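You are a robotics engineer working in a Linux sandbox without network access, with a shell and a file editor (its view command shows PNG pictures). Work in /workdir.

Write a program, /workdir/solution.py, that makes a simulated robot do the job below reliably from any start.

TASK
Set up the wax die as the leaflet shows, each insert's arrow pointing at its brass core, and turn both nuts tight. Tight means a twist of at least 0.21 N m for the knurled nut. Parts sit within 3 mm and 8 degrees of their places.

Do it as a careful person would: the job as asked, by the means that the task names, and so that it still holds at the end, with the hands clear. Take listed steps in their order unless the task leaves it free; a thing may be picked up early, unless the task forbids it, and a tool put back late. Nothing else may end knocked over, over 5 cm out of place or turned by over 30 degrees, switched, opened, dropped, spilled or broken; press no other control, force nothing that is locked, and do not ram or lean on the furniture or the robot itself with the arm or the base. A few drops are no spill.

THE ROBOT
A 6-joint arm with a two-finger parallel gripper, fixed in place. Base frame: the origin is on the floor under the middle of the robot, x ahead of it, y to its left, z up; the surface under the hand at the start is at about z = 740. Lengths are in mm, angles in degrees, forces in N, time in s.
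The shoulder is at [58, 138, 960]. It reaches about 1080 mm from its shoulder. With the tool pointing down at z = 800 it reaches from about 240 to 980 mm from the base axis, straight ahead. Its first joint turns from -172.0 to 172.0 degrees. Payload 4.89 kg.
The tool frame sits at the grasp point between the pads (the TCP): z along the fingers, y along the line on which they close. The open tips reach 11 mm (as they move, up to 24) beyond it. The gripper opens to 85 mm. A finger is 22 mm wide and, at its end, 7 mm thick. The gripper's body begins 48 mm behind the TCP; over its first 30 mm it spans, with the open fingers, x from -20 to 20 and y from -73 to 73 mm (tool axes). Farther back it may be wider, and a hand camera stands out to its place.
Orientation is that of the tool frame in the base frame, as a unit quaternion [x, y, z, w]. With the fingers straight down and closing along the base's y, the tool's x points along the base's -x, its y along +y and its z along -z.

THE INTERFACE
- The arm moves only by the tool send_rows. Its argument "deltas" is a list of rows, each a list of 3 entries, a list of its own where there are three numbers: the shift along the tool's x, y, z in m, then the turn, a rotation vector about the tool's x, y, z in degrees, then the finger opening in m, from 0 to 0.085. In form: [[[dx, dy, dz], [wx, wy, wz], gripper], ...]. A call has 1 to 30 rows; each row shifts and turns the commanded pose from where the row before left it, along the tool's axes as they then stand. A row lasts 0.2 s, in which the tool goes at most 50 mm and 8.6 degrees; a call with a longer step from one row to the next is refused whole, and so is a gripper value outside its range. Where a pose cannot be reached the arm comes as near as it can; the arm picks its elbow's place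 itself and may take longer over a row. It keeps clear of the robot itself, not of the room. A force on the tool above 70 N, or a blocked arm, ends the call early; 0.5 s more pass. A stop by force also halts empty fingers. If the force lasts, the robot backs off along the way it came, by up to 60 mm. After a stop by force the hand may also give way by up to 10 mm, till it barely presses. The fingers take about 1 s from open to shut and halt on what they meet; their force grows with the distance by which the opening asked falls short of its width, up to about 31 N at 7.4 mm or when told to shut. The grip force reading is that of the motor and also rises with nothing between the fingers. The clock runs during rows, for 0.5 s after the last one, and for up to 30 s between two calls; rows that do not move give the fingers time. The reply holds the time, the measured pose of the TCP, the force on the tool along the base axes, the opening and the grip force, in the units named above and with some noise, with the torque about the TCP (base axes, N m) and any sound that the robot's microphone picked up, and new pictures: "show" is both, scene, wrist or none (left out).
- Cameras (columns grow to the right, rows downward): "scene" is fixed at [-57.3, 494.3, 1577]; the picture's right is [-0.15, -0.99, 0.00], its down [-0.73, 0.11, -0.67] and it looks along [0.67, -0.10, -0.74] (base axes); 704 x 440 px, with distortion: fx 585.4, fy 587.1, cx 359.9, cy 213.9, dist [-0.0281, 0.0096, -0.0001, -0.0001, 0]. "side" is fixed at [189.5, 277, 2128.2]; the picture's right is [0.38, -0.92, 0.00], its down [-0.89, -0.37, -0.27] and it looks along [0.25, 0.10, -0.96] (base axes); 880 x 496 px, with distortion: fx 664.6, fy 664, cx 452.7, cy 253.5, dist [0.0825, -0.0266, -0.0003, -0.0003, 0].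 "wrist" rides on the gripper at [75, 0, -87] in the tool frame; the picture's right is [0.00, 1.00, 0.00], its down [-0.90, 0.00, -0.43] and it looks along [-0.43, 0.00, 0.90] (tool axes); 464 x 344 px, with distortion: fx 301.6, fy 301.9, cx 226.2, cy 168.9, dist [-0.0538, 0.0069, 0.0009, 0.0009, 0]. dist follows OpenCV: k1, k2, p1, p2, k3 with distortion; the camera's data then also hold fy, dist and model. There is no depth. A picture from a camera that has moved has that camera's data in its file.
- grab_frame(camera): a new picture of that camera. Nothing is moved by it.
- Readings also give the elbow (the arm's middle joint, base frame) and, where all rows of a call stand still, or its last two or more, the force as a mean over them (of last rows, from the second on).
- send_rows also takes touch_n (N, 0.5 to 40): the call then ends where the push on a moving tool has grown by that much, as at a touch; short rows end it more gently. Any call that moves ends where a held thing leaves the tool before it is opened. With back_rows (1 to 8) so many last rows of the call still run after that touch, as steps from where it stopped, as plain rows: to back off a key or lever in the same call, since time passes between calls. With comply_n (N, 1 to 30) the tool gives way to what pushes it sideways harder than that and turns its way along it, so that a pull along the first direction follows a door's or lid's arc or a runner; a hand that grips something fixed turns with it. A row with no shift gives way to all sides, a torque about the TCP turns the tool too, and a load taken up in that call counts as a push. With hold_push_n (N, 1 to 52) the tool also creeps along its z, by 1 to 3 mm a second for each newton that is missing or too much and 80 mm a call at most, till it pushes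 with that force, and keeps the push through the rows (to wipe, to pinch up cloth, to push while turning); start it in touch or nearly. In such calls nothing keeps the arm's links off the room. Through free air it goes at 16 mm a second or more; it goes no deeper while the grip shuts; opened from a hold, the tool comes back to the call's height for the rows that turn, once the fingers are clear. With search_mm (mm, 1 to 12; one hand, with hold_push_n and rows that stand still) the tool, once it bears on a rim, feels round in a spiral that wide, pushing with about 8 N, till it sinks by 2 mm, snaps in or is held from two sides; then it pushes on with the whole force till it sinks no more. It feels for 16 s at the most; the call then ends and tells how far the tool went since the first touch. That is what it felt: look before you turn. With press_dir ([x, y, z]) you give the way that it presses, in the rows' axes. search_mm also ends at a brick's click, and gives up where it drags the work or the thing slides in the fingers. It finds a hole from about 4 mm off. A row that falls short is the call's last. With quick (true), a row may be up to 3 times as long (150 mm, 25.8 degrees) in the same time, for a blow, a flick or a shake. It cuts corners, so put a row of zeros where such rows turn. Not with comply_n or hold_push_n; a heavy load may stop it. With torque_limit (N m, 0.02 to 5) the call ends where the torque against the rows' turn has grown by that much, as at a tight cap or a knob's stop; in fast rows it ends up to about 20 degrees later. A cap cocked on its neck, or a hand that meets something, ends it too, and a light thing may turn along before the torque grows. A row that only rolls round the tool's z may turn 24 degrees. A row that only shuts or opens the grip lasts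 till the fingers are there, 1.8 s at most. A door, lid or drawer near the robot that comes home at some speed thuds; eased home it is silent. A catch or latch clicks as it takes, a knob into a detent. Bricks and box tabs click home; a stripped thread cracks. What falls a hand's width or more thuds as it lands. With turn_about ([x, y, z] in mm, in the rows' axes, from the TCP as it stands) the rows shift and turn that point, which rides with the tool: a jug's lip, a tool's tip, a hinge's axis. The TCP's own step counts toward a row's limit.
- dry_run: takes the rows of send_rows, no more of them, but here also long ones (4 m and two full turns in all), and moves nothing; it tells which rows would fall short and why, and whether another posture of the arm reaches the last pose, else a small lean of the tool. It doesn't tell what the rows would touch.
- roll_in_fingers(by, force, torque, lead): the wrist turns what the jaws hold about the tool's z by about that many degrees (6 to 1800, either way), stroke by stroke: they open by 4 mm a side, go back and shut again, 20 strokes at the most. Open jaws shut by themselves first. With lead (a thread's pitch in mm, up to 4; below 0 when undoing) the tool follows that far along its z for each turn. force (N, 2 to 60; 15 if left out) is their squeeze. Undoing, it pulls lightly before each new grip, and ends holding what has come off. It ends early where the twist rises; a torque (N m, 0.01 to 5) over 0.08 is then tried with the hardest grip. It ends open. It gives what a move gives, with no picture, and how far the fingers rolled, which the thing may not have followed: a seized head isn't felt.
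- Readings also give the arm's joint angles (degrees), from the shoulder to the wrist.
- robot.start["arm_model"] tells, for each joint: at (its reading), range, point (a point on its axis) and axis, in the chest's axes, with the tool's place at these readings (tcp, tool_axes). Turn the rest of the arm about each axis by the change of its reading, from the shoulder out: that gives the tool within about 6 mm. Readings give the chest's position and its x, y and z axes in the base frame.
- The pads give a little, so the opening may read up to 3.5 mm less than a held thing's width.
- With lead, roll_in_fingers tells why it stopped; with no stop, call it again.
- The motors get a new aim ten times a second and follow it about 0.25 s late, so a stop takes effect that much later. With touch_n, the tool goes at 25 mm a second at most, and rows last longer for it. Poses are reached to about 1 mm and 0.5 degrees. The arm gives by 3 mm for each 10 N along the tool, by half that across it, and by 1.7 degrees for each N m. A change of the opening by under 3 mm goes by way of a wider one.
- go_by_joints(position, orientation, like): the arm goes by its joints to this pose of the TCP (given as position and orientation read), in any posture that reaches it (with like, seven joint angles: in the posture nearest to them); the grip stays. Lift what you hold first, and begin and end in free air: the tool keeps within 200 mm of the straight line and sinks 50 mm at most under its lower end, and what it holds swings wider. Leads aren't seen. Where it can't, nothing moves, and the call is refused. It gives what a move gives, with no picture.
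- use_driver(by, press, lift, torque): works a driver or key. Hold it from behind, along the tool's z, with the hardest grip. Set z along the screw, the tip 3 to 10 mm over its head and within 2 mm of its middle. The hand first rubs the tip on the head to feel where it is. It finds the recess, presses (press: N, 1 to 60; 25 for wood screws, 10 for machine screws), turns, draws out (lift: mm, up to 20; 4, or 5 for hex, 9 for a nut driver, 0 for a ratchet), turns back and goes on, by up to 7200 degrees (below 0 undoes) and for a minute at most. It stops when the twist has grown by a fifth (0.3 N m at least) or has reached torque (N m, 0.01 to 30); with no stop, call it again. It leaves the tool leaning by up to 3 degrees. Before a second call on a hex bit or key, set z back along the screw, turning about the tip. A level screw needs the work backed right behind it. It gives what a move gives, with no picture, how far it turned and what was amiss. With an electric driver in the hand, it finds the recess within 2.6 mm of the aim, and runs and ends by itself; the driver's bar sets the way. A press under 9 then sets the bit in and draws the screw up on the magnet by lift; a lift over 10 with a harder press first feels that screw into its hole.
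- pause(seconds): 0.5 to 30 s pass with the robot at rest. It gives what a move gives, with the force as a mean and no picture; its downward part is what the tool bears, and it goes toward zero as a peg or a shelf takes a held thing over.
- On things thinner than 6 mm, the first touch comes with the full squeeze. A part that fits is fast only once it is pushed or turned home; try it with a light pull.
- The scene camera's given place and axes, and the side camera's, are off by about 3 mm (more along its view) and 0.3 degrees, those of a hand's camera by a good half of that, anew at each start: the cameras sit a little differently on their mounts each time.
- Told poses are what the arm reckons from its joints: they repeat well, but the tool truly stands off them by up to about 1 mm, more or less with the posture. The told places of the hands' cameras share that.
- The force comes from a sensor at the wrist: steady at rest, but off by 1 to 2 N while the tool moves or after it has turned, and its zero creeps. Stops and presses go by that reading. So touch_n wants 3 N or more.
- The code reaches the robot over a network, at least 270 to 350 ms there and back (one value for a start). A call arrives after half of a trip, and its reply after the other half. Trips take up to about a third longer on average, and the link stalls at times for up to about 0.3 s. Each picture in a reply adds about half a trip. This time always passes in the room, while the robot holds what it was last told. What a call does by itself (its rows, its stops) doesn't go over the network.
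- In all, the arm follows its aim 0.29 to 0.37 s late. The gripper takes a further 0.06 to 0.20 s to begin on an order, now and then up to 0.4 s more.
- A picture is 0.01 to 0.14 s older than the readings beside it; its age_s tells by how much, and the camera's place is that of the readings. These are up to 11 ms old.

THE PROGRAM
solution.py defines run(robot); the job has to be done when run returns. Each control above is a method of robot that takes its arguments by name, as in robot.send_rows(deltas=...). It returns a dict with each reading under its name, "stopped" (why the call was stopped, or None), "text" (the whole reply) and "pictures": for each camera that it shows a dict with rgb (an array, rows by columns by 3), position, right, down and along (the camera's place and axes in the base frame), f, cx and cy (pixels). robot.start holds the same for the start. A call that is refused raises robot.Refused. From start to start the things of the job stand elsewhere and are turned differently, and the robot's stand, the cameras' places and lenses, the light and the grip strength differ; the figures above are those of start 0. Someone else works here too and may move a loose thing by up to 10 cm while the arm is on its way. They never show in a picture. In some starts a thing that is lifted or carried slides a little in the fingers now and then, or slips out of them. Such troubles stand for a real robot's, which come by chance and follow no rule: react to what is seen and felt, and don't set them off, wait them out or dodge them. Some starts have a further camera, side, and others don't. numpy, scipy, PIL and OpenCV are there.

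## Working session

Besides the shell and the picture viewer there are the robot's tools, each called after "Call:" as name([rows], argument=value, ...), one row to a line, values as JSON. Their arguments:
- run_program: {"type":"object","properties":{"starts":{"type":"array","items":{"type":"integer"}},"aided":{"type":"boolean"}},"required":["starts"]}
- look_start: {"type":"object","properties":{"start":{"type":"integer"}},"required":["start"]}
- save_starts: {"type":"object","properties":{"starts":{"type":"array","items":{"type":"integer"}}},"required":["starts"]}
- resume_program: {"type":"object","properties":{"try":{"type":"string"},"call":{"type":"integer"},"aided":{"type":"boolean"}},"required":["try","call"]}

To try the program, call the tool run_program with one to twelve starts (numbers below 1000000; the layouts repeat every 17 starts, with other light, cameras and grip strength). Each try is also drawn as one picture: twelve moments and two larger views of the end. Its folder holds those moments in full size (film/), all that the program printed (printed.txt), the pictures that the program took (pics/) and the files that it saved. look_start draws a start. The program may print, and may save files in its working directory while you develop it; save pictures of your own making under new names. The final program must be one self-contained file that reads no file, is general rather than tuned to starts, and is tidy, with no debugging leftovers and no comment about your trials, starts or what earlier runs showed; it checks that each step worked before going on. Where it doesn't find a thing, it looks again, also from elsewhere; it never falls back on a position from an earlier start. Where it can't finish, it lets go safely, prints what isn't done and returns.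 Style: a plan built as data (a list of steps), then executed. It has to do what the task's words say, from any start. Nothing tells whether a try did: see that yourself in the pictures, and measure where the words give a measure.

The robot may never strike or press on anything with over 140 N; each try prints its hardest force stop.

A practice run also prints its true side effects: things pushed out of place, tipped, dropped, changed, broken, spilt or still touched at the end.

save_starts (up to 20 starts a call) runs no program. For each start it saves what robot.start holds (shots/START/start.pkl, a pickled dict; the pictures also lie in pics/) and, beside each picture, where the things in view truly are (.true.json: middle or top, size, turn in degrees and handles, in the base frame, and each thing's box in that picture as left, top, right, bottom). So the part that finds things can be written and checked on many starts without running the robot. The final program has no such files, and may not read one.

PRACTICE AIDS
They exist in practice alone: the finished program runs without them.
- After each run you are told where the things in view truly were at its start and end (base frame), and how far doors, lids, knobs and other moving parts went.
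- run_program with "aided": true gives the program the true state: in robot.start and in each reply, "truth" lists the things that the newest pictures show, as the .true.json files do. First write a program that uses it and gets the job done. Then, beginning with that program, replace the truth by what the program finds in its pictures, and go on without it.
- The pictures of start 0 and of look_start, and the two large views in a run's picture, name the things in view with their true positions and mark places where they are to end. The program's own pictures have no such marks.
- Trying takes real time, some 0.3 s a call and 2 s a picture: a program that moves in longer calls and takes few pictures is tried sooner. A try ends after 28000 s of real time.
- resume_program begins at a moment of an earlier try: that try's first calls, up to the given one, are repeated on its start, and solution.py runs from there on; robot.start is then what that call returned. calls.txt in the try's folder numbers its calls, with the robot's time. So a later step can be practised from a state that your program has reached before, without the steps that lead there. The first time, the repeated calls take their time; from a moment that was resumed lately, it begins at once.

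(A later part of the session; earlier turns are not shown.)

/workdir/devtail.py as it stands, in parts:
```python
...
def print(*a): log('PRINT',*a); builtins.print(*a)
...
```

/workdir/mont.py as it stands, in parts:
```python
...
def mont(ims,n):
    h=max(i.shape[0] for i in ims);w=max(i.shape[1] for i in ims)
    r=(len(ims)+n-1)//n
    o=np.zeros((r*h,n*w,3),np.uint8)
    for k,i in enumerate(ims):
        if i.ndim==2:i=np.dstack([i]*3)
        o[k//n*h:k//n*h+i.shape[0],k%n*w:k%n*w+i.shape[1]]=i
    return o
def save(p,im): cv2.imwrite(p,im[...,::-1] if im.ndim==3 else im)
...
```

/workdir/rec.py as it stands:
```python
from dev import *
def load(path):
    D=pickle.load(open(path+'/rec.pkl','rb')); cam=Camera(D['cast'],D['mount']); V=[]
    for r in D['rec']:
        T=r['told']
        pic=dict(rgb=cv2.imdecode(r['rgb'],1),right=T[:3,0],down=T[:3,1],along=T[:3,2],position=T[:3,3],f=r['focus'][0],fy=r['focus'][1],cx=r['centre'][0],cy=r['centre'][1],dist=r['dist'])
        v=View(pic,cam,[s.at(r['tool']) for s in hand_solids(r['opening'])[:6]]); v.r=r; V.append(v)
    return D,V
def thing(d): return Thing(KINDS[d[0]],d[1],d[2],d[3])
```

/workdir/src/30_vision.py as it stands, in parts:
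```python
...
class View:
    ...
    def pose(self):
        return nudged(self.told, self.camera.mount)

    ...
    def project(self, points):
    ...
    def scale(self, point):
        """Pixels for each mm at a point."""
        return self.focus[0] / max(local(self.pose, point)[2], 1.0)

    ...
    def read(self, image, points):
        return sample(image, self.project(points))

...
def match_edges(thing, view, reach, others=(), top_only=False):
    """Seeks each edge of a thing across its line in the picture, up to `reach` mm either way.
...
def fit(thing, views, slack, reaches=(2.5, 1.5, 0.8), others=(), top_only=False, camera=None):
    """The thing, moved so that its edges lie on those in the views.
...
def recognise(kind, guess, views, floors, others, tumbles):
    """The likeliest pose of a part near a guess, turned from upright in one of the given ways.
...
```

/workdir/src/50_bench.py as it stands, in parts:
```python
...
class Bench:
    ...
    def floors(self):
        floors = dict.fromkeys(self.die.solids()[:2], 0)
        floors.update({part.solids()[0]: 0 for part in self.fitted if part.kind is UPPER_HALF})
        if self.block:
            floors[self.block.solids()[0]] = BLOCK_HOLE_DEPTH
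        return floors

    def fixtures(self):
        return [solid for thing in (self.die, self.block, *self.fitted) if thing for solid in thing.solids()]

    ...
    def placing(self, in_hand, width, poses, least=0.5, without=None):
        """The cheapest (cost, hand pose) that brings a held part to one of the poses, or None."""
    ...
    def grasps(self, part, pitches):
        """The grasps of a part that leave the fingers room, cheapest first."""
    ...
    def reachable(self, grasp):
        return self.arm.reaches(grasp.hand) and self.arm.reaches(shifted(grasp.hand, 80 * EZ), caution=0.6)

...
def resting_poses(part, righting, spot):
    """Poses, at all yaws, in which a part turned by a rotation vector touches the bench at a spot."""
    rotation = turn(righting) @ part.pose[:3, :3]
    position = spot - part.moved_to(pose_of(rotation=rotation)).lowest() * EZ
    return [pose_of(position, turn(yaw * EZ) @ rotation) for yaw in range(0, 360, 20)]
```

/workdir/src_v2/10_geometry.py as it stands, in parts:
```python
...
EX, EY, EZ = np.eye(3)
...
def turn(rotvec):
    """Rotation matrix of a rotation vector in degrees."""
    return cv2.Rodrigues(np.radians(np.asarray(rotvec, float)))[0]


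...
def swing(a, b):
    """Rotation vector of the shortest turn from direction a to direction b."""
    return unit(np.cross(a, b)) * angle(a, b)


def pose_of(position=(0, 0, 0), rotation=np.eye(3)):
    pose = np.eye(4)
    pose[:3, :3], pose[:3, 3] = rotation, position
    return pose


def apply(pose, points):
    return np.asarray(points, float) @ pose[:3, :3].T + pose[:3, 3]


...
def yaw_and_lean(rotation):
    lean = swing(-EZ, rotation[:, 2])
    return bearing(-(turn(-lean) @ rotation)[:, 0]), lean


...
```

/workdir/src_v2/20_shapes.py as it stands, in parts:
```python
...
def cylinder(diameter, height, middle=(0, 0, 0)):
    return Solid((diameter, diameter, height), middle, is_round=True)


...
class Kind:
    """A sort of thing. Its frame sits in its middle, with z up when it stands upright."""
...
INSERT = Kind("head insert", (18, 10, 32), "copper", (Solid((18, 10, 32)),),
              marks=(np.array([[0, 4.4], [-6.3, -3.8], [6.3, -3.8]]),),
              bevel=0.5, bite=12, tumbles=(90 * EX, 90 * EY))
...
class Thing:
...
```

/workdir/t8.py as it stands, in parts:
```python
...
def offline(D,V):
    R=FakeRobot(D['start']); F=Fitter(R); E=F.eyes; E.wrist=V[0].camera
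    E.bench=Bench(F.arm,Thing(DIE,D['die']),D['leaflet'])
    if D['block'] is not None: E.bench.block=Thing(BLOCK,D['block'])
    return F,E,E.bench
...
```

```bash
cd /workdir && cat dev.py mont.py | head -60; cat > t15.py <<'E'
from t8 import *
def crop(v,p,r=60,z=3):
    c=np.round(v.project(np.array(p,float))).astype(int)
    im=cv2.copyMakeBorder(v.rgb,400,400,400,400,cv2.BORDER_CONSTANT); c=np.clip(c,-300,700)+400
    return cv2.resize(im[c[1]-r:c[1]+r,c[0]-r:c[0]+r],None,fx=z,fy=z,interpolation=cv2.INTER_CUBIC)
if __name__=='__main__':
    D,V=load('runs/013_start44')
    out=[crop(v,(740,177,748),50,2.5) for v in V if 307<=v.r['n']<=311]+[crop(v,(844,310,794),50,2.5) for v in V if 322<=v.r['n']<=340]
    print(len(out)); out=out[:8]+[out[0]*0]*(8-len(out[:8]))
    cv2.imwrite('v/a.png',np.vstack([np.hstack(out[:4]),np.hstack(out[4:])])[...,::-1])
E
python3 t15.py
```

```text
import glob,pickle,time,sys
for f in sorted(glob.glob('/workdir/src/*.py')): exec(compile(open(f).read(),f,'exec'))
from mont import mont,save
np.set_printoptions(suppress=True,precision=2,linewidth=200)
KINDS={k.name:k for k in (CORE,INSERT,DOWEL,BUSH,NUT,UPPER_HALF)}
def tool(r): return pose_of(r['position'],Rotation.from_quat(r['orientation']).as_matrix())
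def mk(r,cam): return View(r['pictures']['wrist'],cam,[s.at(tool(r)) for s in hand_solids(r['opening'])[:6]])
def overlay(th,v,n=90,k=3,others=()):
    u=v.project(th.middle); im=cv2.resize(cv2.getRectSubPix(v.rgb,(n,n),tuple(u)),None,fx=k,fy=k,interpolation=cv2.INTER_CUBIC)
    im=(255*(im/255.)**.75).astype(np.uint8)
    p,f,a,w,d=match_edges(th,v,1,others)
    for q,ww in zip(v.project(apply(th.pose,p)),w):
        if ww>0:
            x,y=np.round((q-u+n/2)*k-.5).astype(int)
            if 0<=x<n*k and 0<=y<n*k: im[y:y+2,x:x+2]=(255,0,255)
    return im
def calib(D):
    cam=Camera(); vs=[mk(r,cam) for r in D['calib']+D['survey'][5:7]]
    sc,p=find_pattern(vs[:1],DIE_PATTERN,np.arange(-55,-35,2),D['die'][:3,3],200)
    die=fit(Thing(DIE,shifted(p,15*EZ)),vs[:1],(5,5,2,.1,.1,3),(6,4,2,1),top_only=True)
    die.pose[2,3]=755
    die=fit(die,vs,(5,5,.3,.15,.15,3),(4,3,2,1,.8),top_only=True,camera=cam)
    pts=die.on_top(np.array(list(product(range(-60,61,5),range(-20,21,5)))))
    cam.cast=np.median(np.vstack([v.read(v.tint(),pts) for v in vs[:7]]),0)
    return cam,die,sc
import pickle,numpy as np,cv2,sys
def mont(ims,n):
    h=max(i.shape[0] for i in ims);w=max(i.shape[1] for i in ims)
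    r=(len(ims)+n-1)//n
    o=np.zeros((r*h,n*w,3),np.uint8)
    for k,i in enumerate(ims):
        if i.ndim==2:i=np.dstack([i]*3)
        o[k//n*h:k//n*h+i.shape[0],k%n*w:k%n*w+i.shape[1]]=i
    return o
def save(p,im): cv2.imwrite(p,im[...,::-1] if im.ndim==3 else im)
if __name__=='__main__':
    D=[pickle.load(open(f'shots/{s}/start.pkl','rb')) for s in range(17)]
    for j in range(3):
        ims=[]
        for s in range(j*6,min(17,j*6+6)):
            im=D[s]['pictures']['scene']['rgb'].copy(); cv2.putText(im,str(s),(5,25),0,1,(255,255,0),2); ims.append(im)
        save(f'v/scene{j}.png',mont(ims,2))
    for s,d in enumerate(D): print(s,d['position'],d['joint angles'],d['chest position'],list(d['pictures']),d['pictures']['scene']['position'],d['pictures']['wrist']['f'],d['pictures']['wrist']['rgb'].shape,d['pictures']['scene']['rgb'].shape)
9
```

View /workdir/v/a.png

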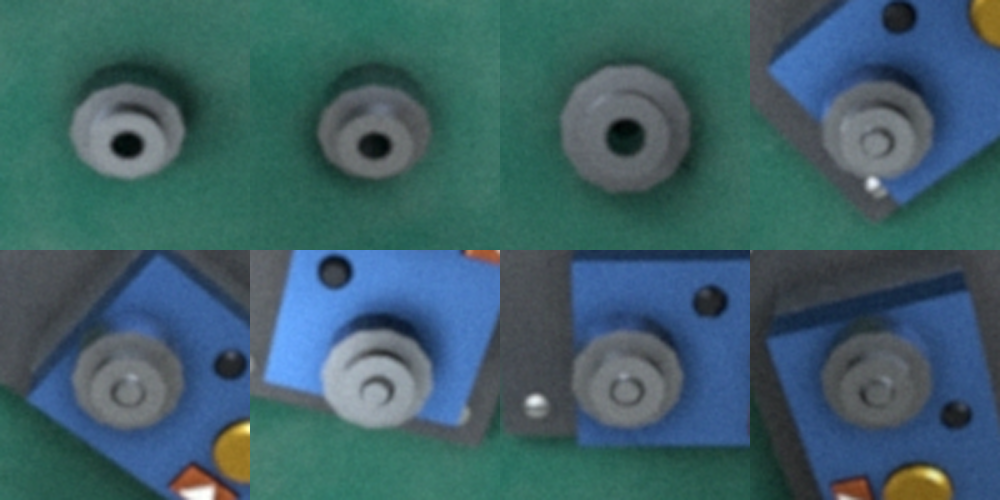

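```bash
cd /workdir && cat > t16.py <<'E'
from t15 import *
out=[];seen={}
for run in sorted(glob.glob('runs/01[03]_start*'))+sorted(glob.glob('runs/00[5-9]_start*')):
    try: D=pickle.load(open(run+'/rec.pkl','rb'))
    except Exception: continue
    hits=[(i,t) for i,r in enumerate(D['rec']) for t in r['truth'] or [] if t['name'] in KINDS and t.get('tilt',0)>8 and 'inspect' in r['who'] and np.linalg.norm(t['centre']-r['told'][:3,3])<180 and not r['held']]
    fl={(t['name'],t['tilt']) for r in D['rec'][-12:] for t in r['truth'] or [] if t['name'] in KINDS and t.get('tilt',0)>8}
    if fl: print(run,'end',fl)
    if not hits: continue
    D,V=load(run)
    for i,t in hits:
        k=(run,t['name'],t['tilt']//10); seen[k]=seen.get(k,0)+1
        if seen[k]<=3:
            im=crop(V[i],t['centre'],45,2.2); im=(255*(im/255.)**.7).astype(np.uint8); out.append(im)
print(seen.keys())
save('v/a.png',mont(out,6))
E
python3 t16.py
```

```text
runs/010_start1 end {('ring core', 180)}
runs/010_start7 end {('guide dowel', 180)}
runs/013_start0 end {('upper die half', 21)}
runs/013_start44 end {('knurled nut', 180)}
dict_keys([('runs/010_start1', 'ring core', 9), ('runs/010_start1', 'ring core', 18), ('runs/010_start7', 'guide dowel', 9), ('runs/010_start7', 'guide dowel', 18), ('runs/010_start8', 'nozzle bush', 6), ('runs/013_start12', 'head insert', 9), ('runs/013_start2', 'nozzle bush', 9), ('runs/013_start43', 'head insert', 9), ('runs/013_start44', 'knurled nut', 18)])
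```

View /workdir/v/a.png

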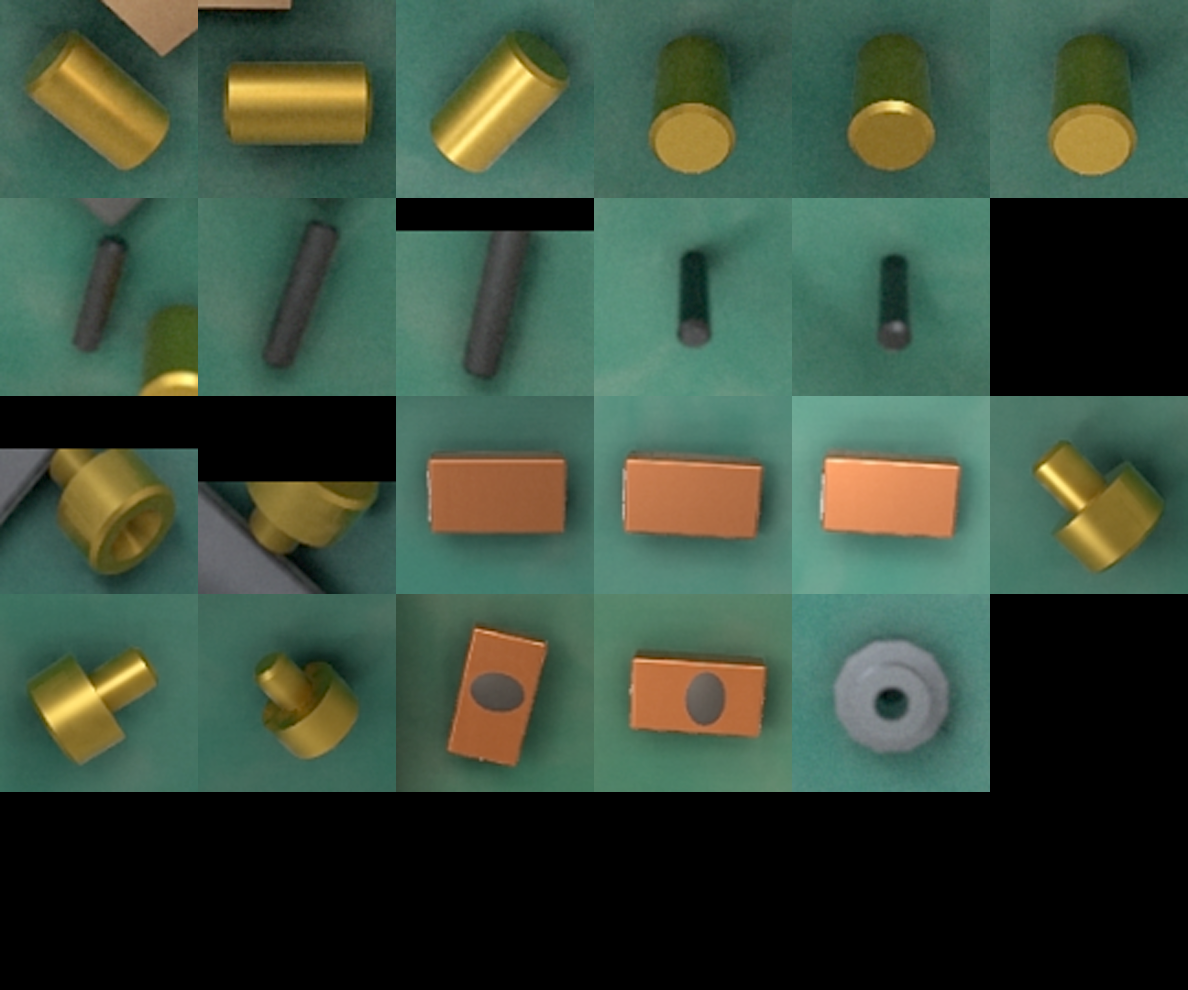

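```bash
cd /workdir && cat > t17.py <<'E'
from t15 import *
out=[]
for run,name,h in(('runs/010_start1','ring core',17),('runs/010_start7','guide dowel',16)):
    D,V=load(run)
    for tilt in (0,180):
        c=[(np.linalg.norm(t['centre']-v.eye),i,t) for i,v in enumerate(V) for t in v.r['truth'] or [] if t['name']==name and abs(t['tilt']-tilt)<3 and not v.r['held'] and v.read(v.free,np.array([t['centre']+h*EZ]))[0]>.5]
        c.sort(key=lambda x:x[0])
        for d,i,t in c[:3]:
            r=int(V[i].scale(t['centre']+h*EZ)*(14 if h==17 else 8)); im=crop(V[i],t['centre']+h*EZ,r,100/r); out.append((255*(im/255.)**.6).astype(np.uint8))
save('v/a.png',mont(out,6))
E
python3 t17.py; grep -v '^    ' runs/013_start2/log.txt | sed -n '/nozzle bush/,/first nut/p' | cut -c1-250 | head; python3 - <<'E'
import pickle
D=pickle.load(open('/workdir/runs/013_start2/rec.pkl','rb'));last=None
for r in D['rec']:
    for t in r['truth'] or []:
        if t['name']=='nozzle bush' and (t['centre'],t['tilt'])!=last: last=(t['centre'],t['tilt']); print(r['n'],last)
        elif t['name']=='nozzle bush' and r['n']<200: print(r['n'],end=' ')
E
```

```text
STEP fit the nozzle bush #180 cpu 106
 inspect #184 bush[412.1 435.8 751.9] t0.0 y-0.0 s0.87 -> None TRUE-est [-49.1 -39.8  -0.9] t90 y128.0
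PRINT The nozzle bush isn't where it was; looking round
ROUND #190 nozzle bush [412. 436. 752.] bush[364.3 395.2 751. ] t87.8 y42.7 s0.70 TRUE [([363.0, 396.0, 751.0], 90)]
 inspect #196 bush[364.3 395.2 751. ] t87.8 y42.7 s0.70 -> bush[362.9 395.5 750.3] t85.2 y33.5 s0.75 TRUE-est [0.1 0.5 0.7] t90 y128.0
 pick yaw/lean 37.0 [-24.  32.   0.] w22 o34 gap1.1 cost13.8 STAGE
 let go: foot in die [ -60.38 -179.14  -30.78]
 inspect #214 bush[555.1 271.9 752. ] t0.0 y36.7 s1.00 -> bush[554.4 271.9 752. ] t0.0 y0.0 s0.91 TRUE-est [-0.4  0.1  0. ] t0 y110.0
 pick yaw/lean 40.0 [ 0.  0. -0.] w22 o34 gap14.0 cost0.0 
 held #222 [-0.02 -0.1  25.84] change [-0.11 -0.1  -0.37] [-0.04  0.06  0.  ] s0.94 TRUE-est [ 0.4  0.5 -0.1] t1 y45.0
2 ([412.0, 437.0, 752.0], 0)
4 6 8 10 12 14 16 18 20 22 24 26 28 30 32 34 36 38 44 50 52 54 56 58 64 70 72 74 76 78 85 91 93 95 97 99 105 113 115 117 119 121 130 136 138 140 142 144 150 156 158 160 162 164 170 178 180 182 ([363.0, 396.0, 751.0], 90)
184 186 188 190 192 194 196 198 212 ([554.0, 272.0, 752.0], 0)
222 ([725.0, 357.0, 815.0], 1)
228 ([725.0, 357.0, 786.0], 0)
```

View /workdir/v/a.png

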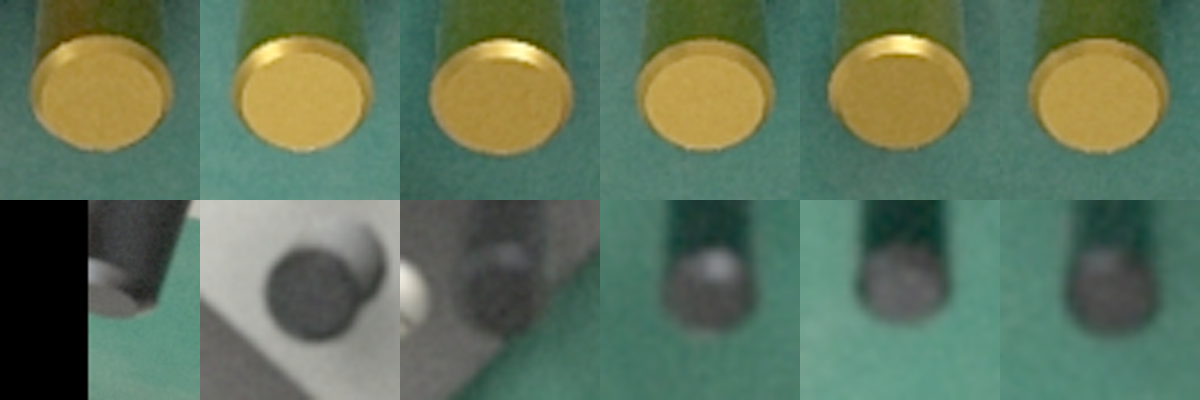

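```bash
cd /workdir && cp -r src src_v3 && cat > t18.py <<'E'
from t15 import *
D,V=load('runs/013_start44')
vs=[v for v in V if 307<=v.r['n']<=311]; vs2=[v for v in V if 322<=v.r['n']<=338]
res=[]
for d in (16,17,18,19,20):
  for h in (3,4,5,6,7):
    K=Kind("knurled nut",(28,28,16),"steel",(cylinder(27.5,16-h,(0,0,h/2)),cylinder(d,h,(0,0,-8+h/2))))
    e=0
    for views,p in((vs,(740.2,177.2,748)),(vs2,(843.8,309.9,794))):
        th=fit(Thing(K,pose_of(p,turn(180*EX))),views,(2,2,.3,.1,.1,.1))
        for v in views:
            pts,f,a,w,di=match_edges(th,v,1.5); m=np.linalg.norm(v.project(apply(th.pose,pts))-f,axis=1)
            e+=(w*np.minimum(m,1.5)).sum()/w.sum()
    res.append((round(e,2),d,h))
print(sorted(res)[:6])
D,V=load('runs/013_start12'); F,E,B=offline(D,V)
vs=[v for v in V if 164<=v.r['n']<=168]
B.fitted=[thing(t) for t in vs[0].r['fitted']]; B.loose=[thing(t) for t in vs[0].r['loose'] if t[0]!='head insert']
p=recognise(INSERT,np.array([682,31,745.]),vs,B.floors(),B.fixtures(),INSERT.tumbles); print(T(p),p.pose[:3,2])
for g in B.grasps(p,range(-60,61,10)):
    if g.width==18:
        ih=inv(g.hand)@g.part.pose
        pl=B.placing(ih,g.width,resting_poses(g.part,swing(g.part.pose[:3,2],EZ),np.array([470,286,740.])),without=p)
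        print(*[np.round(x) for x in yaw_and_lean(g.hand[:3,:3])],round(g.cost,1),round(g.gap,1),B.reachable(g),pl and round(pl[0],1))
E
python3 t18.py
```

```text
[(np.float64(4.49), 18, 5), (np.float64(4.71), 18, 6), (np.float64(5.07), 18, 4), (np.float64(5.18), 19, 6), (np.float64(5.27), 19, 5), (np.float64(5.52), 18, 7)]
insert[682.1  30.7 744.8] t90 s0.76 [ 0.67 -0.74 -0.01]
132.0 [ 4. -5.  0.] 4.4 0.7 True None
-48.0 [ 4. -5.  0.] 4.6 0.7 True None
131.0 [ -3. -11.   0.] 5.2 0.9 True None
132.0 [12.  2. -0.] 5.2 0.9 True None
-48.0 [12.  2. -0.] 5.4 0.9 True None
-49.0 [ -3. -11.   0.] 5.5 0.9 True None
132.0 [ 4. -5.  0.] 5.9 0.7 True None
-48.0 [ 4. -5.  0.] 6.1 0.7 True None
131.0 [-11. -18.   0.] 6.4 0.7 True None
133.0 [19.  9. -0.] 6.5 0.7 True None
-47.0 [19.  9. -0.] 6.6 0.7 True None
131.0 [ -3. -11.   0.] 6.7 0.9 True None
-49.0 [-11. -18.   0.] 6.7 0.7 True None
132.0 [12.  2. -0.] 6.7 0.9 True None
-48.0 [12.  2. -0.] 6.9 0.9 True None
-49.0 [ -3. -11.   0.] 7.0 0.9 True None
131.0 [-11. -18.   0.] 7.9 0.7 True None
133.0 [19.  9. -0.] 8.0 0.7 True None
-47.0 [19.  9. -0.] 8.1 0.7 True None
-49.0 [-11. -18.   0.] 8.2 0.7 True None
```

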